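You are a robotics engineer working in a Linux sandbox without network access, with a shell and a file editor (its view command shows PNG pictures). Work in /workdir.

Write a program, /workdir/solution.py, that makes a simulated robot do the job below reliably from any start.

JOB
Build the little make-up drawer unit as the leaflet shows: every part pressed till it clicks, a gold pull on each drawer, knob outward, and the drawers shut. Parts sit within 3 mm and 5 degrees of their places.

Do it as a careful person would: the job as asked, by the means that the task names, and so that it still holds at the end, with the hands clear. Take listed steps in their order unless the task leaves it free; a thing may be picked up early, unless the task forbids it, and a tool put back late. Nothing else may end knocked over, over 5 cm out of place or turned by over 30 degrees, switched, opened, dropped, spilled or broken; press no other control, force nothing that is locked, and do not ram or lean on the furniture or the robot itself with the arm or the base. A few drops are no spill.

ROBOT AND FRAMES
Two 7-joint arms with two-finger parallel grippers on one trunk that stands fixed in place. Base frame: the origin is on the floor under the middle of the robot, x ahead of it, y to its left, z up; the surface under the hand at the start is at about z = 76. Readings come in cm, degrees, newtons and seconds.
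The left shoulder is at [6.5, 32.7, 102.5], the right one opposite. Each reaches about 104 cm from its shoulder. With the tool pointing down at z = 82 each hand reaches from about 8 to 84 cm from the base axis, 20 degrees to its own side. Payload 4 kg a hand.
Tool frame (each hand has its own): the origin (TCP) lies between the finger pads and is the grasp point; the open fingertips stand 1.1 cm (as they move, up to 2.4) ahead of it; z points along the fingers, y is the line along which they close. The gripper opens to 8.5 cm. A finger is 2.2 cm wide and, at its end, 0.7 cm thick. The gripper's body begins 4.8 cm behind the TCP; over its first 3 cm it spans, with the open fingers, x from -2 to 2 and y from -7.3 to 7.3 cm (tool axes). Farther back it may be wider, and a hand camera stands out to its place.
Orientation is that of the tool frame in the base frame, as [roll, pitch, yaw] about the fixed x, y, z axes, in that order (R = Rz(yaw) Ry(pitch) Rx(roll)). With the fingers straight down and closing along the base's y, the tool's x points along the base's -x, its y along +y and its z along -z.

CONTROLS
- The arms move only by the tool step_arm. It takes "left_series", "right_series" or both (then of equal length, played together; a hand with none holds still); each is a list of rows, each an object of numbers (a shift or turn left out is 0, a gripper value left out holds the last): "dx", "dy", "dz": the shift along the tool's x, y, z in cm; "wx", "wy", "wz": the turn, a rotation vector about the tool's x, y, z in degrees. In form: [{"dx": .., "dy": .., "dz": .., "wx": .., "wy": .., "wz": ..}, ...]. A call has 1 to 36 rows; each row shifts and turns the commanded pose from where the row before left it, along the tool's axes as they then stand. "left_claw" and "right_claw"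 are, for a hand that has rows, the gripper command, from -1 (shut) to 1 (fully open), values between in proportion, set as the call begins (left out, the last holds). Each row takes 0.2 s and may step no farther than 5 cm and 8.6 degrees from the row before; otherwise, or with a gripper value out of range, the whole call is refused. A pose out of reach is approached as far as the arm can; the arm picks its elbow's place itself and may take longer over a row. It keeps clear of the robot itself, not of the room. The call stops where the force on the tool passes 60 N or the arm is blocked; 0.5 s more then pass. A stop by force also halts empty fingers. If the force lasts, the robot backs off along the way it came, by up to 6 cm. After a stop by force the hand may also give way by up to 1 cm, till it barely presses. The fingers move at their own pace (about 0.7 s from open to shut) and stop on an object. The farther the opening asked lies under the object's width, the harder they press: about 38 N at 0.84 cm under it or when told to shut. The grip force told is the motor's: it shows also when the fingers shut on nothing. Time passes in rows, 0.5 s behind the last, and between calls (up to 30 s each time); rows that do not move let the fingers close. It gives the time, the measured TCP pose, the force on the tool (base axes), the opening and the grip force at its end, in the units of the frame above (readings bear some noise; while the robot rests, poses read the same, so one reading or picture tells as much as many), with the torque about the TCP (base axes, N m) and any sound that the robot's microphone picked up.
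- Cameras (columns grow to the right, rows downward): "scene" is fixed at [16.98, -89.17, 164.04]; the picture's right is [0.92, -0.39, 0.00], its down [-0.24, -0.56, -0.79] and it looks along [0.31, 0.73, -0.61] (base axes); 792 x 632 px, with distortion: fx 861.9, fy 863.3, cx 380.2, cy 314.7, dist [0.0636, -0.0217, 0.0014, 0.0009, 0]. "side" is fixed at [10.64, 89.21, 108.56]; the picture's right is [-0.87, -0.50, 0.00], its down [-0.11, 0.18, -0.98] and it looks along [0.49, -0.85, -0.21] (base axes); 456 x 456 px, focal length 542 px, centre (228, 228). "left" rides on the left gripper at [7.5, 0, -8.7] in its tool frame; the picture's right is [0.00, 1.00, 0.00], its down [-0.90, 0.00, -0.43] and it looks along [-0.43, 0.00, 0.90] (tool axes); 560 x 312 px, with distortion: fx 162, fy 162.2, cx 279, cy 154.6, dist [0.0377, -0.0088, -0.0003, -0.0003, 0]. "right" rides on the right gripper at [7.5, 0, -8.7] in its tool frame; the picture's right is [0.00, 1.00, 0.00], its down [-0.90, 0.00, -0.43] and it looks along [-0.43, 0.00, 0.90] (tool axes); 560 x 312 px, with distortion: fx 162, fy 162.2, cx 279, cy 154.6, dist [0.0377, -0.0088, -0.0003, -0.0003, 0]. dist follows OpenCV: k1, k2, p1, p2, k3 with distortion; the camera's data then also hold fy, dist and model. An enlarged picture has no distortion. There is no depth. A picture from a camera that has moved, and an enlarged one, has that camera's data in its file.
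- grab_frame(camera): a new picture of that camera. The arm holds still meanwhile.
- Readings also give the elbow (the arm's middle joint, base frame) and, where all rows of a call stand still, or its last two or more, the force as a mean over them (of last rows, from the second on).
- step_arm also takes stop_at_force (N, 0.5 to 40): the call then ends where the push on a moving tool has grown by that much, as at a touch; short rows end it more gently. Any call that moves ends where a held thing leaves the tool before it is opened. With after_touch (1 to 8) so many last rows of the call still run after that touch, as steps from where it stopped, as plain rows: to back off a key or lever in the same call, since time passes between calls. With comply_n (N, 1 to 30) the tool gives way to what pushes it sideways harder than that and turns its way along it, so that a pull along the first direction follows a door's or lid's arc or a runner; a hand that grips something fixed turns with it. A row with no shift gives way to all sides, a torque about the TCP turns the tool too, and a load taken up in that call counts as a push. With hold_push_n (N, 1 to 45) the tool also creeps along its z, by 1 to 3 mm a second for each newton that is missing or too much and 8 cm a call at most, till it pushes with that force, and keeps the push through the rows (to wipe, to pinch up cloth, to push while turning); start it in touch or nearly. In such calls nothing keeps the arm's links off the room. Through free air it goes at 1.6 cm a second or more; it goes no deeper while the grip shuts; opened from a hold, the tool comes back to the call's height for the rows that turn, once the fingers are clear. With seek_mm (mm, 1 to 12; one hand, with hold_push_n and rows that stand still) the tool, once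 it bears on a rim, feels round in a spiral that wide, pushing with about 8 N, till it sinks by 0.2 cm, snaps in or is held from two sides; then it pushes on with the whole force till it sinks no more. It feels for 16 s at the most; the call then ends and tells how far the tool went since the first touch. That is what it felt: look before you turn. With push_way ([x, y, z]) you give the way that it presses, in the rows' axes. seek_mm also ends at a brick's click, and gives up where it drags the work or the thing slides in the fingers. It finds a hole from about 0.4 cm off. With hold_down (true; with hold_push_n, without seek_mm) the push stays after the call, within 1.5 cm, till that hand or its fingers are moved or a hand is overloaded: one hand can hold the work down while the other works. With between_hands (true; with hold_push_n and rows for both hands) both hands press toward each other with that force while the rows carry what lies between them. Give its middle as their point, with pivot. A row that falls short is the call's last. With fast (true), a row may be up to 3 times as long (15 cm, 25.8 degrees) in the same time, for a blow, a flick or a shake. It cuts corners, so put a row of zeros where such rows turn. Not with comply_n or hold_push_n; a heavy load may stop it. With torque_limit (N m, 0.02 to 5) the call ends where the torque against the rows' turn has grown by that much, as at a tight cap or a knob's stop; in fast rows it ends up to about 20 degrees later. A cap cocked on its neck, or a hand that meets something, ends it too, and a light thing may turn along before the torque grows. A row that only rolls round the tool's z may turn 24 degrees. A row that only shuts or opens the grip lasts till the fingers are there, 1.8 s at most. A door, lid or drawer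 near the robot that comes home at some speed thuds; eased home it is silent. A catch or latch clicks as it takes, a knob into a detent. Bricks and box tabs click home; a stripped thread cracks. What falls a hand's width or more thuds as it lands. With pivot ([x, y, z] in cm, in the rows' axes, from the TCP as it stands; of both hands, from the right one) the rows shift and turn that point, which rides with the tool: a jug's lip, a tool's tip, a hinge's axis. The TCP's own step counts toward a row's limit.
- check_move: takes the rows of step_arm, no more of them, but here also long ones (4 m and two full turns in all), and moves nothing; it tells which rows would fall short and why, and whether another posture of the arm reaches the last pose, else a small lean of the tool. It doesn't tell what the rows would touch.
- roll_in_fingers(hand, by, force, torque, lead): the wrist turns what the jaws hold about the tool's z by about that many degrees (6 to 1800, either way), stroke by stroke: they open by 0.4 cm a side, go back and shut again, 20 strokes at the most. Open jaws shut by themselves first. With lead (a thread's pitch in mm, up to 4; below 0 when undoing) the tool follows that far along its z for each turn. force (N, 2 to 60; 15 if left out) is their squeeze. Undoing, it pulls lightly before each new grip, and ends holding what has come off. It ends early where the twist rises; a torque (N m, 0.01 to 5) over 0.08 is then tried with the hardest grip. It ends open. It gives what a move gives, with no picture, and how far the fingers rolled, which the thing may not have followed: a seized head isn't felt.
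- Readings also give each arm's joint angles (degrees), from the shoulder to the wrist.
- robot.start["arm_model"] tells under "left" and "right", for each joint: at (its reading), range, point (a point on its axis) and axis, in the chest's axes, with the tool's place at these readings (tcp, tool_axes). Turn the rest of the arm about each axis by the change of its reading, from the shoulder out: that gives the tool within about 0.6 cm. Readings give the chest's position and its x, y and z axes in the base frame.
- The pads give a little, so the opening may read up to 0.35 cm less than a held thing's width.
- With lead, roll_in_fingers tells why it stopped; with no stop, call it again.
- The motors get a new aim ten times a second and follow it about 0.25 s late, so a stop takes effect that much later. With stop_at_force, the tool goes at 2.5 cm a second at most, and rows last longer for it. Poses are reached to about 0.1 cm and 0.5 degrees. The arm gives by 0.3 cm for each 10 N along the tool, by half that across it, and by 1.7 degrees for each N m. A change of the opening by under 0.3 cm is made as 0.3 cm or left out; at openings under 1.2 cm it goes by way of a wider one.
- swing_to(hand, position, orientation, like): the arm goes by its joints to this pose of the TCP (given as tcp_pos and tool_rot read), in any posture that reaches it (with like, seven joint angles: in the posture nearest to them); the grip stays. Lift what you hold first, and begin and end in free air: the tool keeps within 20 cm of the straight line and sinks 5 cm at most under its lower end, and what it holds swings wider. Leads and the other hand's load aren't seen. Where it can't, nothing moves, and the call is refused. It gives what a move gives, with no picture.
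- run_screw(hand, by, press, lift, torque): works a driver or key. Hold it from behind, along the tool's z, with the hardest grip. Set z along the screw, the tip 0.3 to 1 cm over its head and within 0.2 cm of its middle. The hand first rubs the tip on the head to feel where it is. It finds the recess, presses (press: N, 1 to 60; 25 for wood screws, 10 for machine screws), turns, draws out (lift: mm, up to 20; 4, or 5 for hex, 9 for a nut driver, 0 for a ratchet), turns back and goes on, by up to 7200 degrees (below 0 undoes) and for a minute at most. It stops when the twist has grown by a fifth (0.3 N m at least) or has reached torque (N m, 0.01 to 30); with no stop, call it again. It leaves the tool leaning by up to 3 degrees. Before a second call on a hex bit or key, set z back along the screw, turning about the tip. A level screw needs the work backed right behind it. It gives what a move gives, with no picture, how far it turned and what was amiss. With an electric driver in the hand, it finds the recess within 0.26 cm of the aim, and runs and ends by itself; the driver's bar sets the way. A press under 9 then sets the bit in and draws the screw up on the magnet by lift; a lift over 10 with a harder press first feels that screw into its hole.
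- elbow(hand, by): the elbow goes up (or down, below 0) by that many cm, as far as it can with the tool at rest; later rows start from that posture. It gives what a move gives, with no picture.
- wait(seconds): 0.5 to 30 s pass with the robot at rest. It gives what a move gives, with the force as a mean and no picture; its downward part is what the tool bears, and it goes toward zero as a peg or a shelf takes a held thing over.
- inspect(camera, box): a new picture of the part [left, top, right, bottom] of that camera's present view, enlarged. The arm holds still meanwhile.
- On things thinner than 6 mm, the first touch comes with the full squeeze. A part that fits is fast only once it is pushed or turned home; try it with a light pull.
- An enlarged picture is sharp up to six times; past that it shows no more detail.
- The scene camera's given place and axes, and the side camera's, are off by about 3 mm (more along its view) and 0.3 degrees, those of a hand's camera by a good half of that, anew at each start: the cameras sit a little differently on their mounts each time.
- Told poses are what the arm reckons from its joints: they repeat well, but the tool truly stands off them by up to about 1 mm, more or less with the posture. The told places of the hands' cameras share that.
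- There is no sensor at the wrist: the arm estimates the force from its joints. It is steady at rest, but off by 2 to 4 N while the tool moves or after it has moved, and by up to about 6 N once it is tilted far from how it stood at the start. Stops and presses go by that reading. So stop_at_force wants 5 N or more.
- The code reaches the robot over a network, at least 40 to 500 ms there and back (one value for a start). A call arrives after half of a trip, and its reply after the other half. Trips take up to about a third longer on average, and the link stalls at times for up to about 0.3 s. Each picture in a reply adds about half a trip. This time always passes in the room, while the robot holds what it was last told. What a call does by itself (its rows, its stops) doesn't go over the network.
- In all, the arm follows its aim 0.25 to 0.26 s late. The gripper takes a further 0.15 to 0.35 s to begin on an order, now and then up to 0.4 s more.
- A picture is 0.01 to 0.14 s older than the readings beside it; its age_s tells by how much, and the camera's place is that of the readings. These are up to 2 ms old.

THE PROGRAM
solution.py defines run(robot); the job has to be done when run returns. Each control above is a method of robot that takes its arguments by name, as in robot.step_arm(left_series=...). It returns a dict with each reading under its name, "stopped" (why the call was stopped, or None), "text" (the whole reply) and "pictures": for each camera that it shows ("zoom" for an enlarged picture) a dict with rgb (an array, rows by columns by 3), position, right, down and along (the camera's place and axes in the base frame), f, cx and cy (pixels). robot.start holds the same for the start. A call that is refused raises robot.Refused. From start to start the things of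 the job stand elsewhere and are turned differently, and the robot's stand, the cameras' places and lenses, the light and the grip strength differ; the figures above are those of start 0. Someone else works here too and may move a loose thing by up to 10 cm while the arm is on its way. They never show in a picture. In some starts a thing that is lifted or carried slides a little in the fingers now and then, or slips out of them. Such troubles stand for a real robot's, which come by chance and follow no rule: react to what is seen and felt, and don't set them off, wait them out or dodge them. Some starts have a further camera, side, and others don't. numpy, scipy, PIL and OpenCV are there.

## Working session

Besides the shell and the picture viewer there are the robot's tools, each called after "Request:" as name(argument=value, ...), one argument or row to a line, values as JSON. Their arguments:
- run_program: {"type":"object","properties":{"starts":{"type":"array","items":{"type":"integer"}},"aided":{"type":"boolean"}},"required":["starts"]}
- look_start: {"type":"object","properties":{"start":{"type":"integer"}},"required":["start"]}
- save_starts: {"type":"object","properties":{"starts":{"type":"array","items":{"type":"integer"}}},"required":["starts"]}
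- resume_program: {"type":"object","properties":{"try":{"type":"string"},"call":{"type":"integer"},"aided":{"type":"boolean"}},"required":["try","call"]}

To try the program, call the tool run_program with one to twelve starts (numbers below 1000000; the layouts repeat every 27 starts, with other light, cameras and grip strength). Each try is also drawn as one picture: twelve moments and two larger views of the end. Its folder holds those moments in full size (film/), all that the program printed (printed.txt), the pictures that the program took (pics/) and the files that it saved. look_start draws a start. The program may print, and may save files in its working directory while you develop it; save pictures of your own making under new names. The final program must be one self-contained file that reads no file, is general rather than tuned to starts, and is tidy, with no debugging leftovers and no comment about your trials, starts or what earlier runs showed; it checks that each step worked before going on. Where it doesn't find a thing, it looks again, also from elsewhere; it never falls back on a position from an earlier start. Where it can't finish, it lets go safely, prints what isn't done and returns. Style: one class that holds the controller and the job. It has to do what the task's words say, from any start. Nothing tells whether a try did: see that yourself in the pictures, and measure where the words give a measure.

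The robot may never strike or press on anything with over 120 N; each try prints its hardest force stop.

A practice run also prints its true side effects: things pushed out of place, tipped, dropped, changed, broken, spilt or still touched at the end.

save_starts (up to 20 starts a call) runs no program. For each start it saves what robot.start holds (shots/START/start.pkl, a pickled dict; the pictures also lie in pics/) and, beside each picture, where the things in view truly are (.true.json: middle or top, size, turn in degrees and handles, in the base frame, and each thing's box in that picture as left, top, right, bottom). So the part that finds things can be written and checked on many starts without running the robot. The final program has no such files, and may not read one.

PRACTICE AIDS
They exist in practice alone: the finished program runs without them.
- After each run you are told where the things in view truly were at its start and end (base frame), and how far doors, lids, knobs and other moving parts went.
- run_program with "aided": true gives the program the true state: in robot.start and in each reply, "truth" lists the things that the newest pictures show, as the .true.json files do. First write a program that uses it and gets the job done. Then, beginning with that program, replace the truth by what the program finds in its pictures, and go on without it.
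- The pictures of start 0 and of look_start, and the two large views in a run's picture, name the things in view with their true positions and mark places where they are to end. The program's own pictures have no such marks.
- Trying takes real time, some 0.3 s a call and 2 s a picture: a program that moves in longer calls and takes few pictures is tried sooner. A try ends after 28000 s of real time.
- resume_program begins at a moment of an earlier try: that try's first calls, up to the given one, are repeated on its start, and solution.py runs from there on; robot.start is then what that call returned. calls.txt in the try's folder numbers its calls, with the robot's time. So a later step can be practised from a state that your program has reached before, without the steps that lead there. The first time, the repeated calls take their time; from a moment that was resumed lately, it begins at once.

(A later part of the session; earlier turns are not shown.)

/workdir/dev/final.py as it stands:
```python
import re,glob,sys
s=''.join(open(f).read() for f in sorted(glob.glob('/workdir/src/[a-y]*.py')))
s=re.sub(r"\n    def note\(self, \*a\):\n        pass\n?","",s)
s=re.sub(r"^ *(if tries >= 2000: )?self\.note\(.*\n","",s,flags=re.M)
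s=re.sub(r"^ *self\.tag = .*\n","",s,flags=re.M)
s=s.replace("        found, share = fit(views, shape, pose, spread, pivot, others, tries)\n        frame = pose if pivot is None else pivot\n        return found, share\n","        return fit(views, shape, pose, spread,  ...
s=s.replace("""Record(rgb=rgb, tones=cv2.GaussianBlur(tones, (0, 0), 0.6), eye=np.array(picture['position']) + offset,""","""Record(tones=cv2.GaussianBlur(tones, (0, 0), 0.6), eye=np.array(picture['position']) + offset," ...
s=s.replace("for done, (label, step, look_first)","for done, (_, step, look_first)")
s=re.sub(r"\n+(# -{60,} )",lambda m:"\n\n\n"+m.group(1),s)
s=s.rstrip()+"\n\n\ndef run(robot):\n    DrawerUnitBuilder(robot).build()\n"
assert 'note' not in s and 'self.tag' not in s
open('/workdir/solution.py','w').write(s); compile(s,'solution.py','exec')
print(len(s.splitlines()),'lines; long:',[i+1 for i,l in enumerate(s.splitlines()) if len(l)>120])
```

View /workdir/runs/042_start193/film/11_441s.png

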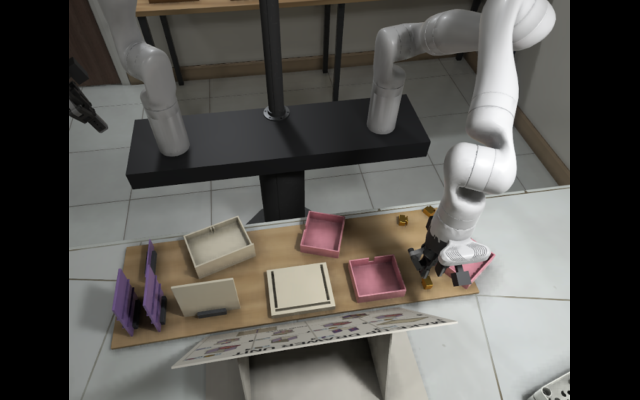

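```bash
cd /workdir && grep -E '^(DROP|SETBACK|PLAN|RESULT|examined)' runs/042_start192/log.txt | cut -c1-200; sed -n '/^DROP pull 1 drawer 3/,$p' runs/042_start192/log.txt | grep -v view | cut -c1-190 | sed -n '10,60p'
```

```text
examined plinth [72.6  -7.   76.81  0.    0.    0.  ] [72.4  -6.96 76.69  0.19  0.22 -0.08] 0.87592816
examined drawer 3 [72.6  10.6  76.81  0.    0.    0.  ] [72.69 10.48 76.71  0.26  0.9  -0.09] 0.7754411
examined drawer 2 [ 59.2   15.    76.81   0.     0.   -69.  ] [ 59.27  15.08  76.68   0.19  -0.19 111.11] 0.78668875
examined drawer 1 [73.2  33.4  76.81  0.    0.   24.  ] [73.19 33.01 76.72 -7.32  2.33 22.79] 0.7996239
examined tray [ 62.8  -25.2   76.81   0.     0.    75.  ] [  62.84  -25.43   76.84    0.12   -0.61 -106.48] 0.6234508
examined pull 3 [53.6  -2.2  77.61  0.    0.    0.  ] [ 53.23  -2.08  77.35  12.19 -28.09 -44.75] 0.6940678
examined pull 2 [62.4  30.6  77.61  0.    0.    0.  ] [ 62.57  30.7   77.59  -1.64  -0.24 -23.3 ] 0.72629535
examined pull 1 [64.4   3.2  77.61  0.    0.    0.  ] [ 64.29   3.2   77.75  -0.24   2.4  138.16] 0.73144704
PLAN drawer 1 left 0.02 0.9 [  -4.55   -0.      3.38 -127.28  127.28    0.  ]
PLAN pull 1 left 0.15 0.9 [  -0.     -0.      1.83 -127.28  127.28    0.  ]
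DROP pull 1 drawer 2 [ 3.11 -3.64  3.98  0.01  0.03  0.09]
SETBACK induced slip
examined pull 1 [61.6  19.6  77.61  0.    0.    0.  ] [ 61.68  19.45  77.9   -0.59  -1.6  112.75] 0.74843365
PLAN pull 1 left 0.0 0.9 [  -0.36    0.3     4.71   -2.59 -179.61   -2.19]
SETBACK a pull lay in a corner
examined pull 1 [60.6  17.   77.61  0.    0.    0.  ] [ 60.68  16.71  77.93  -0.39  -0.54 114.62] 0.792536
PLAN pull 1 left 0.7 0.55 [  -0.     -0.      1.83 -127.28  127.28    0.  ]
RESULT None
PLAN pull 1 left 1.76 0.9 [  -0.     -0.55    2.06 -119.27  119.27   15.7 ]
DROP pull 1 drawer 3 [ -3.17  -3.7    4.09   0.42   0.38 179.99]
SETBACK induced slip
examined pull 1 [70.    6.8  77.61  0.    0.    0.  ] [ 69.86   7.07  77.89  -0.95   1.99 171.29] 0.8035113
PLAN pull 1 left 3.73 0.9 [ -0.4   -0.35   4.71 116.48 135.41  -0.76]
SETBACK a pull lay in a corner
examined pull 1 [71.2   8.4  77.61  0.    0.    0.  ] [ 71.12   8.75  77.87  -1.09   1.5  167.51] 0.77387697
PLAN pull 1 left 2.87 0.55 [   0.25    0.      2.05   -0.   -165.     -0.  ]
RESULT None
  #155 r t=342.4 n=10  p=[57.5, -38.01, 107.84] r=[-179.9, -14.9, 0.1] F=[-0.3, -0.7, -0.1] w=0.0 q=[-24, 20, -25, 80, 8, 67, -1]  
  #157 r t=349.3 n=16 {'right_claw': -1.0} p=[42.53, -45.07, 105.81] r=[-172.9, 18.6, -68.5] F=[0.0, 0.9, -0.8] w=0.0 q=[-39, 18, -10, 87, -14, 86, -38]  
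  #158 l t=353.2 n=16  p=[57.99, 0.83, 98.89] r=[-179.9, -15.3, 0.0] F=[-0.1, 1.8, -0.3] w=0.0 q=[11, 45, -54, 69, 49, 75, -63]  
  #160 l t=355.5 n=8  p=[63.99, 12.82, 98.89] r=[-179.9, -15.3, 0.0] F=[1.9, 0.2, -1.0] w=0.0 q=[-4, 45, -56, 70, 48, 72, -50]  
examined pull 1 [70.    6.8  77.61  0.    0.    0.  ] [ 69.86   7.07  77.89  -0.95   1.99 171.29] 0.8035113
PLAN pull 1 left 3.73 0.9 [ -0.4   -0.35   4.71 116.48 135.41  -0.76]
  #162 l t=365.5 n=17 {'left_claw': -1.0} p=[70.24, 7.54, 87.1] r=[-179.9, 0.0, -90.0] F=[0.2, -0.7, 0.0] w=0.0 q=[10, 72, -63, 30, 58, 93, 53]  
measure pull 1 1 [-0.01 -0.06 -0.    0.05  0.18  0.28] 0.8801492
  #164 l t=367.4 n=6  p=[70.19, 7.5, 82.55] r=[-179.9, 0.0, -90.0] F=[0.8, -0.4, -1.3] w=0.0 q=[9, 74, -62, 35, 58, 87, 51]  
  #165 l t=369.1 n=6  p=[70.26, 7.43, 81.11] r=[-179.8, -0.1, -89.9] F=[-1.0, 0.3, 6.3] w=0.0 q=[9, 75, -61, 36, 58, 86, 50]  
  #166 l t=371.7 n=10  p=[72.77, 9.83, 81.09] r=[179.9, 0.0, -89.6] F=[-0.2, -2.1, 7.0] w=0.0 q=[10, 77, -60, 27, 58, 89, 57]  
SETBACK a pull lay in a corner
  #167 l t=373.9 n=4 {'left_claw': -0.7411764705882353} p=[72.74, 9.84, 81.13] r=[179.9, 0.0, -89.6] F=[0.3, 0.0, 1.6] w=1.07 q=[10, 77, -60, 27, 58, 89, 57]  
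  #168 l t=375.6 n=6  p=[72.69, 9.97, 85.23] r=[179.9, 0.0, -89.6] F=[1.2, -1.0, -1.3] w=1.07 q=[11, 75, -60, 23, 56, 93, 59]  
  #169 l t=376.8 n=3  p=[72.79, 9.85, 85.55] r=[179.9, 0.0, -89.6] F=[0.7, -1.5, -1.1] w=1.07 q=[12, 75, -59, 21, 56, 94, 60]  
  #170 l t=383.0 n=26 {'left_claw': -1.0} p=[42.48, 31.02, 105.8] r=[172.8, 18.7, 68.7] F=[0.5, 0.2, -0.5] w=0.0 q=[-54, 16, -53, 96, -7, 75, -65]  
  #171 l t=386.9 n=16  p=[57.45, 3.07, 107.74] r=[-179.8, -14.7, -0.1] F=[1.1, 0.8, -0.3] w=0.0 q=[12, 38, -50, 60, 40, 84, -54]  
  #173 l t=389.6 n=10  p=[57.44, 24.09, 107.79] r=[-179.8, -14.9, -0.1] F=[1.4, -1.1, -0.7] w=0.0 q=[-24, 28, -58, 79, 33, 74, -35]  
  #175 l t=393.5 n=16 {'left_claw': -1.0} p=[42.4, 31.13, 105.88] r=[172.8, 18.7, 68.6] F=[1.7, -1.6, -0.4] w=0.0 q=[-56, 17, -54, 95, -6, 76, -66]  
  #176 r t=397.3 n=16  p=[57.45, -16.97, 107.88] r=[-179.9, -15.1, 0.3] F=[0.5, -0.6, -0.7] w=0.0 q=[3, 23, -26, 76, 18, 70, -30]  
  #178 r t=400.1 n=10  p=[57.46, -38.02, 107.83] r=[180.0, -15.1, 0.3] F=[-0.8, 0.7, 0.1] w=0.0 q=[-24, 20, -25, 81, 8, 66, -1]  
  #180 r t=406.9 n=16 {'right_claw': -1.0} p=[42.51, -45.08, 105.86] r=[-173.1, 18.7, -68.9] F=[-0.1, 0.7, -0.3] w=0.0 q=[-41, 18, -12, 86, -14, 86, -39]  
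  #181 l t=410.8 n=16  p=[59.2, 2.41, 98.84] r=[-179.8, -14.9, 0.0] F=[1.4, -1.4, -1.0] w=0.0 q=[12, 43, -47, 69, 43, 72, -58]  
  #183 l t=413.1 n=8  p=[65.2, 14.45, 98.88] r=[-179.8, -14.9, -0.1] F=[1.1, 0.0, -0.2] w=0.0 q=[-3, 43, -48, 69, 42, 70, -44]  
examined pull 1 [71.2   8.4  77.61  0.    0.    0.  ] [ 71.12   8.75  77.87  -1.09   1.5  167.51] 0.77387697
PLAN pull 1 left 2.87 0.55 [   0.25    0.      2.05   -0.   -165.     -0.  ]
  #185 l t=423.7 n=9 {'left_claw': -0.17647058823529416} p=[69.67, 9.22, 84.26] r=[179.2, -15.7, -12.2] F=[1.1, -0.3, -0.1] w=3.48 q=[1, 59, -46, 68, 51, 56, -39]  
measure pull 1 1 [ 0.01 -0.09 -0.02 -0.02  0.18  0.26] 0.9678479
  #187 l t=426.6 n=8 {'stop_at_force': 12} p=[70.91, 8.83, 79.78] r=[179.2, -15.7, -12.2] F=[1.1, -0.7, -0.9] w=3.48 q=[2, 63, -44, 66, 52, 53, -39]  
  #188 l t=428.8 n=5 {'left_claw': -1.0} p=[70.91, 8.83, 79.8] r=[179.2, -15.7, -12.2] F=[1.2, -0.7, -0.7] w=2.41 q=[2, 63, -44, 67, 52, 53, -39]  
  #189 l t=430.1 n=4  p=[70.89, 8.82, 81.24] r=[179.2, -15.7, -12.2] F=[-0.1, 0.3, -1.9] w=2.41 q=[2, 62, -44, 66, 52, 54, -38]  
  #190 l t=434.6 n=19  p=[61.99, 5.42, 81.22] r=[179.7, -14.8, -89.8] F=[0.2, -0.6, 0.4] w=2.41 q=[-7, 70, -67, 70, 53, 65, 38]  
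measure pull 1 1 [-0.02  0.03  0.16  0.03 -0.29 -0.03] 0.7554169
  #192 l t=436.7 n=7 {'stop_at_force': 10} p=[62.05, 5.45, 79.59] r=[180.0, -15.3, -89.9] F=[-0.2, 0.1, 2.9] w=2.41 q=[-8, 71, -66, 71, 54, 63, 38]  
  #193 l t=438.4 n=4 {'left_claw': -0.17647058823529416} p=[62.08, 5.47, 79.49] r=[180.0, -15.3, -89.9] F=[-0.5, 0.9, 0.6] w=3.48 q=[-8, 71, -66, 71, 54, 63, 38]  
  #194 l t=440.0 n=5  p=[61.97, 6.63, 83.81] r=[180.0, -15.3, -89.9] F=[0.1, 0.3, -0.8] w=3.48 q=[-9, 67, -68, 70, 51, 67, 39]  
RESULT None
DONE 66.72
```

View /workdir/runs/042_start192/film.png

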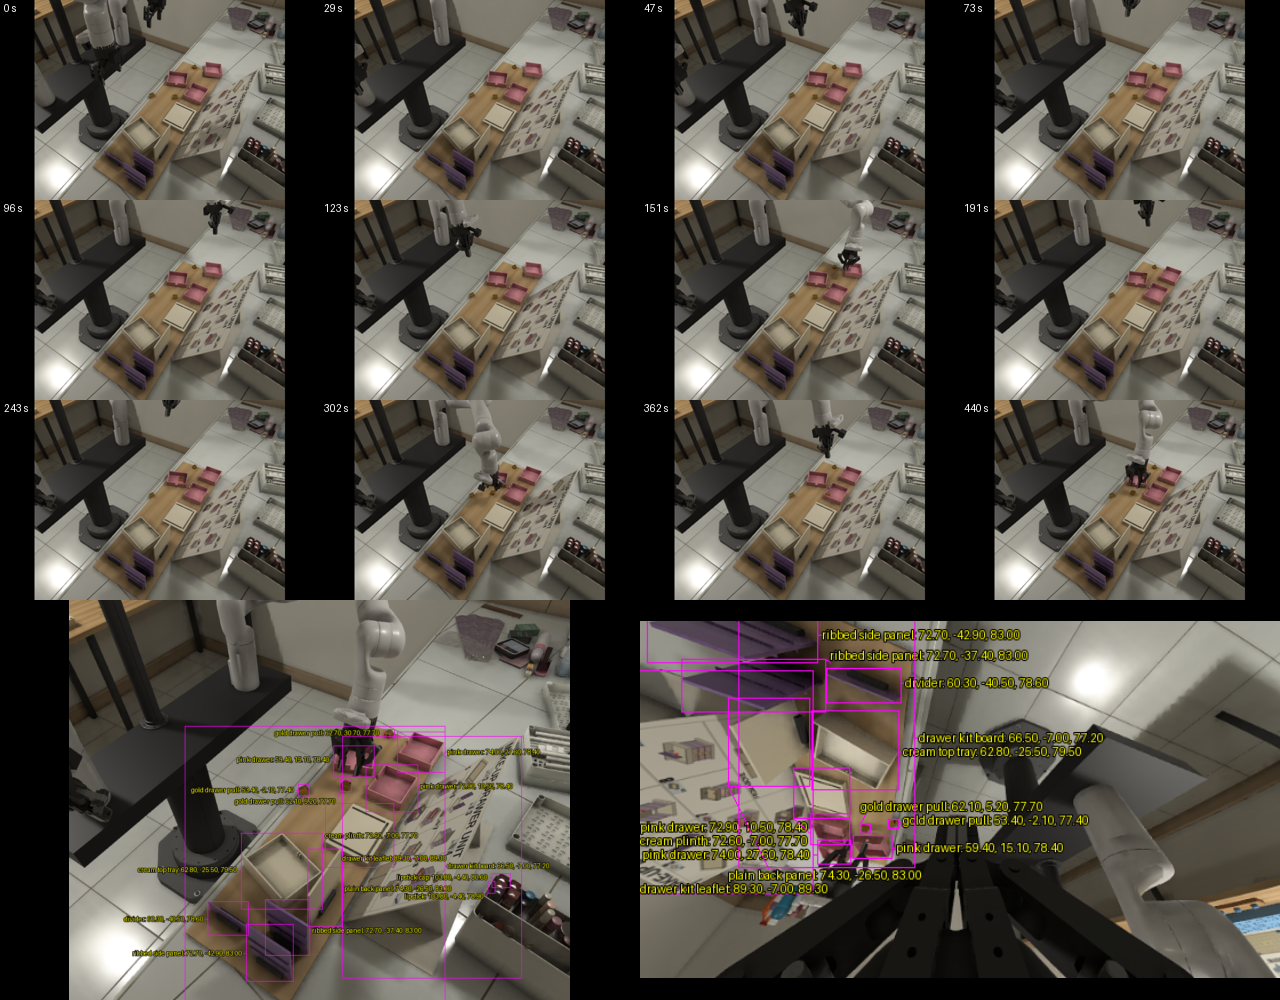

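```bash
cd /workdir && python3 dev/final.py && wc -l solution.py && awk 'length>120' solution.py | wc -l && python3 -m pyflakes solution.py 2>&1 | head; python3 -c "import ast;ast.parse(open('solution.py').read())"; diff dev/final_v4.py solution.py; cp solution.py dev/final_v5.py; rm -rf dev/src_old7; cp -r src dev/src_old7; grep -n "def carry_out" -A48 solution.py
```

```text
1796 lines; long: []
1796 solution.py
0
python3.13: No module named pyflakes
1471a1472,1484
>     def drag_from_corner(self, name, holder):
>         """Drags a pull toward the middle of the part that it lies in, with the shut fingertips on its top."""
>         pose, frame = self.poses[name], self.poses[holder]
>         inward = -frame[:3, :2] @ np.sign((inverse(frame) @ pose)[:2, 3])
>         above = inverse(pose) @ shift(*0.4 * inward) @ shift(*pose[:2, 3], self.outline(name)[:, 2].max() + 1.5)
>         pokes = [tips_at(above @ turn(z=yaw_of(frame) + heading), 0, 0) for heading in range(0, 360, 90)]
>         plan = self.choose_grasp(name, [pose], pokes)
>         if plan:
>             self.go(self.approach(name, plan), pace=1.5)
>             self.nudge([0, 0, -1.85])
>             self.nudge(2.5 * inward)
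>             raise RuntimeError('a pull lay in a corner')
> 
1473c1486,1487
<         """Sets the drawers and the tray that lie aslant or on top of something on free places."""
---
>         """Sets on free places the drawers and the tray that lie aslant or on something, and pulls that lie in them."""
>         spaces = [(APRON_SPACE, self.poses['plinth'])]
1476c1490,1495
<                 self.put_aside(name, [(APRON_SPACE, self.poses['plinth'])])
---
>                 self.put_aside(name, spaces)
>         for name, holder in itertools.product(self.loose('pull'), [*DRAWERS, 'tray']):
>             place = place_of(inverse(self.poses[holder]) @ self.poses[name]) - middle_of(holder)
>             inside = (np.abs(place) < np.ptp(shape_of(holder).bounds, axis=1) / 2 - (0.6, 0.6, 0)).all()
>             if inside and not self.put_aside(name, spaces):
>                 self.drag_from_corner(name, holder)
1750:    def carry_out(self, step, look_first):
1751-        """Tries a step till it has worked. Tells what kept it from working, if it never did."""
1752-        self.awkward, self.chosen = [], None
1753-        for attempt in range(10):
1754-            try:
1755-                if attempt:
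1756-                    self.recover(MOVABLE if attempt < 2 else MARGINS)
1757-                if (attempt or look_first) and not self.load:
1758-                    self.survey()
1759-                    self.right_fallen()
1760-                step()
1761-                return None
1762-            except self.setbacks as setback:
1763-                trouble = str(setback)
1764-        return trouble
1765-
1766-    def give_up(self):
1767-        """Puts down what is held, if need be just where it is."""
1768-        with suppress(*self.setbacks):
1769-            self.recover(MARGINS)
1770-        with suppress(*self.setbacks):
1771-            if self.load:
1772-                self.nudge([0, 0, BOARD_HEIGHT - self.tool()[2, 3]], stop_at_force=8)
1773-                self.let_go()
1774-
1775-    def build(self):
1776-        steps = [('left side panel', partial(self.fit_part, 'side 1', 'plinth', SIDE_SEATS[0]), True),
1777-                 ('right side panel', partial(self.fit_part, 'side 2', 'plinth', SIDE_SEATS[1]), False),
1778-                 ('back panel', self.fit_back, False),
1779-                 *((f'{storey} drawer', partial(self.fit_drawer, seat), True)
1780-                   for storey, seat in zip(('bottom', 'middle', 'top'), DRAWER_SEATS)),
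1781-                 ('top tray', self.fit_tray, True),
1782-                 ('divider', self.fit_divider, False),
1783-                 ('shutting the drawers', lambda: [self.shut(name) for name in DRAWERS], False)]
1784-        self.ready_arms()
1785-        for done, (_, step, look_first) in enumerate(steps):
1786-            trouble = self.carry_out(step, look_first)
1787-            if trouble:
1788-                print(f'Stopped: {trouble}. Not done:', ', '.join(step[0] for step in steps[done:]))
1789-                self.give_up()
1790-                break
1791-        with suppress(*self.setbacks):
1792-            self.park()
1793-
1794-
1795-def run(robot):
1796-    DrawerUnitBuilder(robot).build()
```

Request:
run_program(
  starts=[196,197,198,199,200,201,202,203,204,205,206,207],
)

```text
start 196: the program ran to its end; ended at 912 s after 584 calls; force stops 0; side effects: none; picture: runs/043_start196/film.png
truly, at the start (base frame, cm): pink drawer middle [47.8, 14.0, 78.4], turned -5.0 degrees; pink drawer middle [62.9, 15.5, 78.4], turned -90.0 degrees; pink drawer middle [62.6, 34.8, 78.4], turned 63.0 degrees; ribbed side panel middle [62.7, -32.3, 83.0], turned -90.0 degrees; ribbed side panel middle [62.7, -37.8, 83.0], turned -90.0 degrees; plain back panel middle [64.3, -21.5, 83.0], turned -90.0 degrees; cream top tray middle [54.4, -21.1, 79.5], turned 167.0 degrees; divider middle [50.3, -35.5, 78.6], turned -90.0 degrees; gold drawer pull middle [44.6, 37.4, 77.7], turned 28.0 degrees; gold drawer pull middle [45.8, 29.6, 77.7], turned -28.0 degrees; gold drawer pull middle [49.6, 25.0, 77.7], turned 16.0 degrees; drawer kit board middle [56.5, -2.0, 77.2], turned -90.0 degrees; cream plinth middle [62.6, -2.0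, 77.7], turned -90.0 degrees; drawer kit leaflet middle [79.3, -2.0, 89.3], turned -90.0 degrees
truly, at the end (base frame, cm): pink drawer middle [62.4, -1.6, 80.0], turned -90.0 degrees; pink drawer middle [62.5, -1.6, 83.5], turned -90.0 degrees; pink drawer middle [62.5, -1.6, 87.0], turned -90.0 degrees; ribbed side panel middle [62.2, 4.1, 83.6], turned -90.0 degrees; ribbed side panel middle [62.3, -7.4, 83.6], turned -90.0 degrees; plain back panel middle [67.4, -1.6, 83.6], turned -90.0 degrees; cream top tray middle [62.9, -1.6, 91.3], turned -90.0 degrees; divider middle [62.9, -1.6, 91.8], turned -90.0 degrees; gold drawer pull middle [57.3, -1.6, 87.7], turned -90.0 degrees; gold drawer pull middle [57.3, -1.6, 84.2], turned -90.0 degrees; gold drawer pull middle [57.3, -1.6, 80.7], turned -90.0 degrees

start 197: the program ran to its end; ended at 741 s after 564 calls; force stops 0; side effects: none; picture: runs/043_start197/film.png
truly, at the start (base frame, cm): pink drawer middle [47.1, -0.3, 78.4], turned -108.0 degrees; pink drawer middle [61.0, 19.1, 78.4], turned -95.0 degrees; pink drawer middle [62.5, 33.3, 78.4], turned -56.0 degrees; ribbed side panel middle [62.7, -32.4, 83.0], turned -90.0 degrees; ribbed side panel middle [62.7, -37.9, 83.0], turned -90.0 degrees; plain back panel middle [64.3, -21.5, 83.0], turned -90.0 degrees; cream top tray middle [51.1, -21.5, 79.5], turned -90.0 degrees; divider middle [50.3, -35.5, 78.6], turned -90.0 degrees; gold drawer pull middle [46.8, 19.7, 77.7], turned -147.0 degrees; gold drawer pull middle [52.5, 30.2, 77.7], turned -177.0 degrees; gold drawer pull middle [46.4, 24.6, 77.7], turned 166.0 degrees; drawer kit board middle [56.5, -2.0, 77.2], turned -90.0 degrees; cream plinth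 middle [62.6, -2.0, 77.7], turned -90.0 degrees; drawer kit leaflet middle [79.3, -2.0, 89.3], turned -90.0 degrees
truly, at the end (base frame, cm): pink drawer middle [62.2, -1.5, 80.0], turned -89.0 degrees; pink drawer middle [62.2, -1.4, 83.5], turned -89.0 degrees; pink drawer middle [62.3, -1.4, 87.0], turned -89.0 degrees; ribbed side panel middle [62.0, 4.3, 83.6], turned -89.0 degrees; ribbed side panel middle [62.2, -7.2, 83.6], turned -89.0 degrees; plain back panel middle [67.2, -1.3, 83.6], turned -89.0 degrees; cream top tray middle [62.7, -1.4, 91.3], turned -89.0 degrees; divider middle [62.7, -1.4, 91.8], turned -89.0 degrees; gold drawer pull middle [57.1, -1.6, 80.7], turned -89.0 degrees; gold drawer pull middle [57.1, -1.5, 87.7], turned -89.0 degrees; gold drawer pull middle [57.1, -1.5, 84.2], turned -89.0 degrees

start 198: the program ran to its end; ended at 889 s after 607 calls; force stops 0; side effects: none; picture: runs/043_start198/film.png
truly, at the start (base frame, cm): pink drawer middle [56.8, 17.6, 78.4], turned -96.0 degrees; pink drawer middle [72.9, 10.5, 78.4], turned -90.0 degrees; pink drawer middle [75.0, 26.6, 78.4], turned -123.0 degrees; ribbed side panel middle [72.7, -37.4, 83.0], turned -90.0 degrees; ribbed side panel middle [72.7, -42.9, 83.0], turned -90.0 degrees; plain back panel middle [74.3, -26.5, 83.0], turned -90.0 degrees; cream top tray middle [59.7, -27.8, 79.5], turned 18.0 degrees; divider middle [60.3, -40.5, 78.6], turned -90.0 degrees; gold drawer pull middle [59.6, 32.1, 77.7], turned 88.0 degrees; gold drawer pull middle [54.2, 27.0, 77.7], turned 153.0 degrees; gold drawer pull middle [55.4, -0.2, 77.7], turned -32.0 degrees; drawer kit board middle [66.5, -7.0, 77.2], turned -90.0 degrees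; cream plinth middle [72.6, -7.0, 77.7], turned -90.0 degrees
truly, at the end (base frame, cm): pink drawer middle [72.4, -6.6, 83.5], turned -89.0 degrees; pink drawer middle [72.4, -6.6, 80.0], turned -89.0 degrees; pink drawer middle [72.4, -6.5, 87.0], turned -89.0 degrees; ribbed side panel middle [72.1, -0.8, 83.6], turned -89.0 degrees; ribbed side panel middle [72.3, -12.3, 83.6], turned -89.0 degrees; plain back panel middle [77.3, -6.5, 83.6], turned -89.0 degrees; cream top tray middle [72.8, -6.6, 91.3], turned -89.0 degrees; divider middle [72.8, -6.6, 91.8], turned -89.0 degrees; gold drawer pull middle [67.2, -6.6, 87.7], turned -89.0 degrees; gold drawer pull middle [67.2, -6.7, 84.2], turned -89.0 degrees; gold drawer pull middle [67.2, -6.7, 80.7], turned -89.0 degrees

start 199: the program ran to its end; ended at 969 s after 744 calls; force stops 0; side effects: none; picture: runs/043_start199/film.png
truly, at the start (base frame, cm): pink drawer middle [53.4, 18.9, 78.4], turned -169.0 degrees; pink drawer middle [67.9, 15.5, 78.4], turned -90.0 degrees; pink drawer middle [69.8, 37.0, 78.4], turned -16.0 degrees; ribbed side panel middle [67.7, -32.4, 83.0], turned -90.0 degrees; ribbed side panel middle [67.7, -37.9, 83.0], turned -90.0 degrees; plain back panel middle [69.3, -21.5, 83.0], turned -90.0 degrees; cream top tray middle [56.1, -21.5, 79.5], turned -90.0 degrees; divider middle [55.3, -35.5, 78.6], turned -90.0 degrees; gold drawer pull middle [51.6, 34.4, 77.7], turned -7.0 degrees; gold drawer pull middle [60.1, 30.0, 77.7], turned -21.0 degrees; gold drawer pull middle [57.1, 5.4, 77.7], turned 137.0 degrees; drawer kit board middle [61.5, -2.0, 77.2], turned -90.0 degrees; cream plinth middle [67.6, -2.0, 77.7], turned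 -90.0 degrees
truly, at the end (base frame, cm): pink drawer middle [67.3, -1.8, 87.0], turned -89.0 degrees; pink drawer middle [67.3, -1.8, 83.5], turned -89.0 degrees; pink drawer middle [67.3, -1.8, 80.0], turned -89.0 degrees; ribbed side panel middle [67.0, 4.0, 83.6], turned -89.0 degrees; ribbed side panel middle [67.2, -7.5, 83.6], turned -89.0 degrees; plain back panel middle [72.3, -1.7, 83.6], turned -89.0 degrees; cream top tray middle [67.7, -1.7, 91.3], turned -89.0 degrees; divider middle [67.7, -1.7, 91.8], turned -89.0 degrees; gold drawer pull middle [62.2, -1.9, 87.7], turned -90.0 degrees; gold drawer pull middle [62.1, -1.9, 80.7], turned -89.0 degrees; gold drawer pull middle [62.2, -1.8, 84.2], turned -90.0 degrees

start 200: the program ran to its end; ended at 937 s after 592 calls; force stops 0; side effects: none; picture: runs/043_start200/film.png
truly, at the start (base frame, cm): pink drawer middle [51.9, 18.2, 78.4], turned 86.0 degrees; pink drawer middle [67.9, 15.5, 78.4], turned -90.0 degrees; pink drawer middle [58.3, 31.7, 78.4], turned 101.0 degrees; ribbed side panel middle [67.7, -32.4, 83.0], turned -90.0 degrees; ribbed side panel middle [67.7, -37.9, 83.0], turned -90.0 degrees; plain back panel middle [69.3, -21.5, 83.0], turned -90.0 degrees; cream top tray middle [58.9, -20.9, 79.5], turned -94.0 degrees; divider middle [55.3, -35.5, 78.6], turned -90.0 degrees; gold drawer pull middle [50.1, 27.9, 77.7], turned -8.0 degrees; gold drawer pull middle [67.5, 39.6, 77.2], turned 29.0 degrees; gold drawer pull middle [47.8, -2.3, 77.3], turned -18.0 degrees; drawer kit board middle [61.5, -2.0, 77.2], turned -90.0 degrees; cream plinth middle [67.6, -2.0, 77.7], turned -90.0 degrees; drawer kit leaflet middle [84.3, -2.0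, 89.3], turned -90.0 degrees
truly, at the end (base frame, cm): pink drawer middle [67.3, -1.6, 83.5], turned -89.0 degrees; pink drawer middle [67.3, -1.6, 80.0], turned -89.0 degrees; pink drawer middle [67.3, -1.7, 87.0], turned -89.0 degrees; ribbed side panel middle [67.0, 4.1, 83.6], turned -89.0 degrees; ribbed side panel middle [67.1, -7.4, 83.6], turned -89.0 degrees; plain back panel middle [72.2, -1.6, 83.6], turned -89.0 degrees; cream top tray middle [67.7, -1.7, 91.3], turned -89.0 degrees; divider middle [67.7, -1.7, 91.8], turned -89.0 degrees; gold drawer pull middle [62.1, -1.7, 84.2], turned -89.0 degrees; gold drawer pull middle [62.1, -1.7, 87.7], turned -90.0 degrees; gold drawer pull middle [62.1, -1.7, 80.7], turned -89.0 degrees

start 201: the program ran to its end; ended at 952 s after 601 calls; force stops 0; side effects: none; picture: runs/043_start201/film.png
truly, at the start (base frame, cm): pink drawer middle [53.5, 15.0, 78.4], turned 177.0 degrees; pink drawer middle [67.9, 25.5, 78.4], turned -90.0 degrees; pink drawer middle [68.9, 42.8, 78.4], turned 93.0 degrees; ribbed side panel middle [67.7, -22.4, 83.0], turned -90.0 degrees; ribbed side panel middle [67.7, -27.9, 83.0], turned -90.0 degrees; plain back panel middle [69.3, -11.5, 83.0], turned -90.0 degrees; cream top tray middle [55.4, -15.9, 79.5], turned -95.0 degrees; divider middle [55.3, -25.5, 78.6], turned -90.0 degrees; gold drawer pull middle [49.5, 38.4, 77.7], turned -19.0 degrees; gold drawer pull middle [47.1, 29.2, 77.2], turned 110.0 degrees; gold drawer pull middle [58.7, 36.4, 77.7], turned 154.0 degrees; drawer kit board middle [61.5, 8.0, 77.2], turned -90.0 degrees; cream plinth middle [67.6, 8.0, 77.7], turned -90.0 degrees
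truly, at the end (base frame, cm): pink drawer middle [67.2, 8.3, 80.0], turned -88.0 degrees; pink drawer middle [67.2, 8.3, 83.5], turned -88.0 degrees; pink drawer middle [67.2, 8.3, 87.0], turned -88.0 degrees; ribbed side panel middle [66.9, 14.0, 83.6], turned -88.0 degrees; ribbed side panel middle [67.2, 2.5, 83.6], turned -88.0 degrees; plain back panel middle [72.2, 8.4, 83.6], turned -88.0 degrees; cream top tray middle [67.6, 8.3, 91.3], turned -88.0 degrees; divider middle [67.6, 8.3, 91.8], turned -88.0 degrees; gold drawer pull middle [62.1, 8.2, 84.2], turned -89.0 degrees; gold drawer pull middle [62.1, 8.1, 87.7], turned -88.0 degrees; gold drawer pull middle [62.1, 8.1, 80.7], turned -88.0 degrees

start 202: the program ran to its end; ended at 850 s after 597 calls; force stops 0; side effects: none; picture: runs/043_start202/film.png
truly, at the start (base frame, cm): pink drawer middle [47.3, 11.5, 78.4], turned 89.0 degrees; pink drawer middle [62.9, 15.5, 78.4], turned -90.0 degrees; pink drawer middle [60.8, 33.7, 78.4], turned -154.0 degrees; ribbed side panel middle [62.7, -32.4, 83.0], turned -90.0 degrees; ribbed side panel middle [62.7, -37.9, 83.0], turned -90.0 degrees; plain back panel middle [64.3, -21.5, 83.0], turned -90.0 degrees; cream top tray middle [50.1, -20.4, 79.5], turned -146.0 degrees; divider middle [50.3, -35.5, 78.6], turned -90.0 degrees; gold drawer pull middle [49.9, 35.2, 77.7], turned -90.0 degrees; gold drawer pull middle [43.0, -0.9, 77.2], turned 168.0 degrees; gold drawer pull middle [45.5, 24.9, 77.7], turned -26.0 degrees; drawer kit board middle [56.5, -2.0, 77.2], turned -90.0 degrees; cream plinth middle [62.6, -2.0, 77.7], turned -90.0 degrees; drawer kit leaflet middle [79.3, -2.0, 89.3], turned -90.0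 degrees
truly, at the end (base frame, cm): pink drawer middle [62.1, -1.9, 83.5], turned -89.0 degrees; pink drawer middle [62.1, -1.9, 80.0], turned -89.0 degrees; pink drawer middle [62.1, -1.9, 87.0], turned -89.0 degrees; ribbed side panel middle [61.8, 3.9, 83.6], turned -89.0 degrees; ribbed side panel middle [62.1, -7.6, 83.6], turned -88.0 degrees; plain back panel middle [67.1, -1.8, 83.6], turned -89.0 degrees; cream top tray middle [62.5, -1.9, 91.3], turned -89.0 degrees; divider middle [62.5, -1.9, 91.8], turned -89.0 degrees; gold drawer pull middle [57.0, -2.0, 87.7], turned -89.0 degrees; gold drawer pull middle [57.0, -2.0, 80.7], turned -89.0 degrees; gold drawer pull middle [57.0, -2.0, 84.2], turned -88.0 degrees

start 203: the program ran to its end; ended at 933 s after 573 calls; force stops 0; side effects: none; picture: runs/043_start203/film.png
truly, at the start (base frame, cm): pink drawer middle [53.5, -8.0, 78.4], turned 130.0 degrees; pink drawer middle [68.2, 4.1, 78.4], turned 84.0 degrees; pink drawer middle [67.9, 20.0, 78.4], turned -90.0 degrees; ribbed side panel middle [67.7, -42.4, 83.0], turned -90.0 degrees; ribbed side panel middle [67.7, -47.9, 83.0], turned -90.0 degrees; plain back panel middle [69.3, -31.5, 83.0], turned -90.0 degrees; cream top tray middle [55.8, -32.2, 79.5], turned 6.0 degrees; divider middle [55.3, -45.5, 78.6], turned -90.0 degrees; gold drawer pull middle [58.2, 14.3, 77.7], turned 114.0 degrees; gold drawer pull middle [53.9, 28.8, 77.4], turned -141.0 degrees; gold drawer pull middle [57.4, 2.9, 77.7], turned -49.0 degrees; drawer kit board middle [61.5, -12.0, 77.2], turned -90.0 degrees; cream plinth middle [67.6, -12.0, 77.7], turned -90.0 degrees
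truly, at the end (base frame, cm): pink drawer middle [67.5, -11.7, 80.0], turned -90.0 degrees; pink drawer middle [67.5, -11.8, 87.0], turned -90.0 degrees; pink drawer middle [67.5, -11.8, 83.5], turned -90.0 degrees; ribbed side panel middle [67.2, -6.0, 83.6], turned -89.0 degrees; ribbed side panel middle [67.4, -17.5, 83.6], turned -89.0 degrees; plain back panel middle [72.4, -11.7, 83.6], turned -90.0 degrees; cream top tray middle [67.9, -11.8, 91.3], turned -89.0 degrees; divider middle [67.9, -11.8, 91.8], turned -89.0 degrees; gold drawer pull middle [62.3, -11.8, 84.2], turned -89.0 degrees; gold drawer pull middle [62.3, -11.8, 87.7], turned -90.0 degrees; gold drawer pull middle [62.3, -11.7, 80.7], turned -90.0 degrees

start 204: the program ran to its end; ended at 868 s after 642 calls; force stops 0; side effects: none; picture: runs/043_start204/film.png
truly, at the start (base frame, cm): pink drawer middle [55.1, 15.5, 78.4], turned -90.0 degrees; pink drawer middle [67.9, 15.5, 78.4], turned -90.0 degrees; pink drawer middle [62.0, 36.5, 78.4], turned -77.0 degrees; ribbed side panel middle [67.7, -32.4, 83.0], turned -90.0 degrees; ribbed side panel middle [67.7, -37.9, 83.0], turned -90.0 degrees; plain back panel middle [69.3, -21.5, 83.0], turned -90.0 degrees; cream top tray middle [56.5, -22.6, 79.5], turned 3.0 degrees; divider middle [55.3, -35.5, 78.6], turned -90.0 degrees; gold drawer pull middle [52.5, 5.1, 77.7], turned 66.0 degrees; gold drawer pull middle [48.2, 27.8, 77.3], turned 69.0 degrees; gold drawer pull middle [54.6, -0.1, 77.7], turned 65.0 degrees; drawer kit board middle [61.5, -2.0, 77.2], turned -90.0 degrees; cream plinth middle [67.6, -2.0, 77.7], turned -90.0 degrees
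truly, at the end (base frame, cm): pink drawer middle [67.3, -2.1, 83.5], turned -90.0 degrees; pink drawer middle [67.3, -2.0, 80.0], turned -90.0 degrees; pink drawer middle [67.3, -2.0, 87.0], turned -90.0 degrees; ribbed side panel middle [67.1, 3.8, 83.6], turned -90.0 degrees; ribbed side panel middle [67.2, -7.7, 83.6], turned -89.0 degrees; plain back panel middle [72.3, -1.9, 83.6], turned -90.0 degrees; cream top tray middle [67.7, -2.0, 91.3], turned -90.0 degrees; divider middle [67.7, -2.0, 91.8], turned -90.0 degrees; gold drawer pull middle [62.1, -2.0, 87.7], turned -90.0 degrees; gold drawer pull middle [62.1, -2.1, 84.2], turned -89.0 degrees; gold drawer pull middle [62.1, -2.0, 80.7], turned -90.0 degrees

start 205: the program ran to its end; ended at 906 s after 615 calls; force stops 0; side effects: none; picture: runs/043_start205/film.png
truly, at the start (base frame, cm): pink drawer middle [52.9, 0.4, 78.4], turned 172.0 degrees; pink drawer middle [67.9, 5.5, 78.4], turned -90.0 degrees; pink drawer middle [66.5, 21.9, 78.4], turned 43.0 degrees; ribbed side panel middle [67.7, -42.4, 83.0], turned -90.0 degrees; ribbed side panel middle [67.7, -47.9, 83.0], turned -90.0 degrees; plain back panel middle [69.3, -31.5, 83.0], turned -90.0 degrees; cream top tray middle [53.6, -14.6, 79.5], turned -179.0 degrees; divider middle [55.3, -45.5, 78.6], turned -90.0 degrees; gold drawer pull middle [52.0, 25.1, 77.7], turned -20.0 degrees; gold drawer pull middle [47.0, 14.3, 77.1], turned 90.0 degrees; gold drawer pull middle [56.6, 11.3, 77.7], turned 12.0 degrees; drawer kit board middle [61.5, -12.0, 77.2], turned -90.0 degrees; cream plinth middle [67.6, -12.0, 77.7], turned -90.0 degrees
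truly, at the end (base frame, cm): pink drawer middle [67.0, -11.9, 80.0], turned -89.0 degrees; pink drawer middle [67.0, -11.8, 83.5], turned -89.0 degrees; pink drawer middle [67.0, -11.9, 87.0], turned -89.0 degrees; ribbed side panel middle [66.7, -6.1, 83.6], turned -89.0 degrees; ribbed side panel middle [66.9, -17.6, 83.6], turned -89.0 degrees; plain back panel middle [72.0, -11.7, 83.6], turned -89.0 degrees; cream top tray middle [67.4, -11.8, 91.3], turned -89.0 degrees; divider middle [67.4, -11.8, 91.8], turned -89.0 degrees; gold drawer pull middle [61.9, -12.0, 87.7], turned -89.0 degrees; gold drawer pull middle [61.9, -11.9, 84.2], turned -90.0 degrees; gold drawer pull middle [61.8, -12.0, 80.7], turned -90.0 degrees

start 206: the program ran to its end; ended at 1434 s after 785 calls; force stops 0; side effects: none; picture: runs/043_start206/film.png
truly, at the start (base frame, cm): pink drawer middle [55.4, -13.2, 78.4], turned -83.0 degrees; pink drawer middle [62.0, 2.6, 78.4], turned -13.0 degrees; pink drawer middle [67.9, 24.2, 78.4], turned 22.0 degrees; ribbed side panel middle [67.7, -42.4, 83.0], turned -90.0 degrees; ribbed side panel middle [67.7, -47.9, 83.0], turned -90.0 degrees; plain back panel middle [69.3, -31.5, 83.0], turned -90.0 degrees; cream top tray middle [59.3, -29.1, 79.5], turned 175.0 degrees; divider middle [55.3, -45.5, 78.6], turned -90.0 degrees; gold drawer pull middle [49.3, 28.6, 77.5], turned 42.0 degrees; gold drawer pull middle [54.7, 26.4, 77.7], turned -143.0 degrees; gold drawer pull middle [68.0, 14.9, 77.7], turned -138.0 degrees; drawer kit board middle [61.5, -12.0, 77.2], turned -90.0 degrees; cream plinth middle [67.6, -12.0, 77.7], turned -90.0 degrees; drawer kit leaflet middle [84.3, -12.0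, 89.3], turned -90.0 degrees
truly, at the end (base frame, cm): pink drawer middle [67.2, -11.8, 80.0], turned -89.0 degrees; pink drawer middle [67.2, -11.8, 83.5], turned -89.0 degrees; pink drawer middle [67.2, -11.7, 87.0], turned -89.0 degrees; ribbed side panel middle [66.9, -6.0, 83.6], turned -89.0 degrees; ribbed side panel middle [67.1, -17.5, 83.6], turned -89.0 degrees; plain back panel middle [72.2, -11.7, 83.6], turned -89.0 degrees; cream top tray middle [67.6, -11.8, 91.3], turned -89.0 degrees; divider middle [67.6, -11.8, 91.8], turned -89.0 degrees; gold drawer pull middle [62.0, -11.8, 87.7], turned -89.0 degrees; gold drawer pull middle [62.0, -11.9, 84.2], turned -89.0 degrees; gold drawer pull middle [62.0, -11.8, 80.7], turned -90.0 degrees

start 207: the program ran to its end; ended at 1165 s after 675 calls; force stops 0; side effects: none; picture: runs/043_start207/film.png
truly, at the start (base frame, cm): pink drawer middle [48.4, 1.9, 78.4], turned -59.0 degrees; pink drawer middle [62.9, 15.5, 78.4], turned -90.0 degrees; pink drawer middle [62.2, 33.2, 78.4], turned -54.0 degrees; ribbed side panel middle [62.7, -32.4, 83.0], turned -90.0 degrees; ribbed side panel middle [62.7, -37.9, 83.0], turned -90.0 degrees; plain back panel middle [64.3, -21.5, 83.0], turned -90.0 degrees; cream top tray middle [52.3, -19.0, 79.5], turned 170.0 degrees; divider middle [50.3, -35.5, 78.6], turned -90.0 degrees; gold drawer pull middle [51.2, 38.9, 77.4], turned -60.0 degrees; gold drawer pull middle [48.7, 26.2, 77.7], turned 171.0 degrees; gold drawer pull middle [52.7, 17.3, 77.7], turned -46.0 degrees; drawer kit board middle [56.5, -2.0, 77.2], turned -90.0 degrees; cream plinth middle [62.6, -2.0, 77.7], turned -90.0 degrees; drawer kit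 leaflet middle [79.3, -2.0, 89.3], turned -90.0 degrees
truly, at the end (base frame, cm): pink drawer middle [62.2, -1.8, 80.0], turned -90.0 degrees; pink drawer middle [62.2, -1.9, 83.5], turned -90.0 degrees; pink drawer middle [62.2, -1.9, 87.0], turned -90.0 degrees; ribbed side panel middle [62.0, 3.9, 83.6], turned -90.0 degrees; ribbed side panel middle [62.0, -7.6, 83.6], turned -89.0 degrees; plain back panel middle [67.2, -1.8, 83.6], turned -90.0 degrees; cream top tray middle [62.6, -1.8, 91.3], turned -90.0 degrees; divider middle [62.6, -1.8, 91.8], turned -90.0 degrees; gold drawer pull middle [57.0, -1.9, 87.7], turned -90.0 degrees; gold drawer pull middle [57.0, -1.9, 84.2], turned -90.0 degrees; gold drawer pull middle [57.0, -1.9, 80.7], turned -90.0 degrees
```

```bash
cd /workdir; for d in runs/043_start*; do echo "$d: [$(cat $d/printed.txt)] swing=$(grep -c swing $d/calls.txt) frames=$(grep -c grab_frame $d/calls.txt)"; done; cmp solution.py dev/final_v5.py && echo same; ls runs/043_start206; head -5 runs/043_start206/calls.txt | cut -c1-250; grep -nE "open\(|pickle|truth|\.json|imread|print\(" solution.py
```

```text
runs/043_start196: [] swing=3 frames=0
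runs/043_start197: [] swing=4 frames=0
runs/043_start198: [] swing=2 frames=0
runs/043_start199: [] swing=5 frames=0
runs/043_start200: [] swing=4 frames=0
runs/043_start201: [] swing=3 frames=0
runs/043_start202: [] swing=6 frames=0
runs/043_start203: [] swing=5 frames=0
runs/043_start204: [] swing=3 frames=0
runs/043_start205: [] swing=4 frames=0
runs/043_start206: [] swing=3 frames=0
runs/043_start207: [] swing=8 frames=0
same
calls.txt
film
film.png
pics
printed.txt
solution.py
1 7.1 s swing_to
2 8.8 s step_arm
3 16.3 s swing_to
4 16.7 s check_move
5 19.6 s step_arm
1788:                print(f'Stopped: {trouble}. Not done:', ', '.join(step[0] for step in steps[done:]))
```

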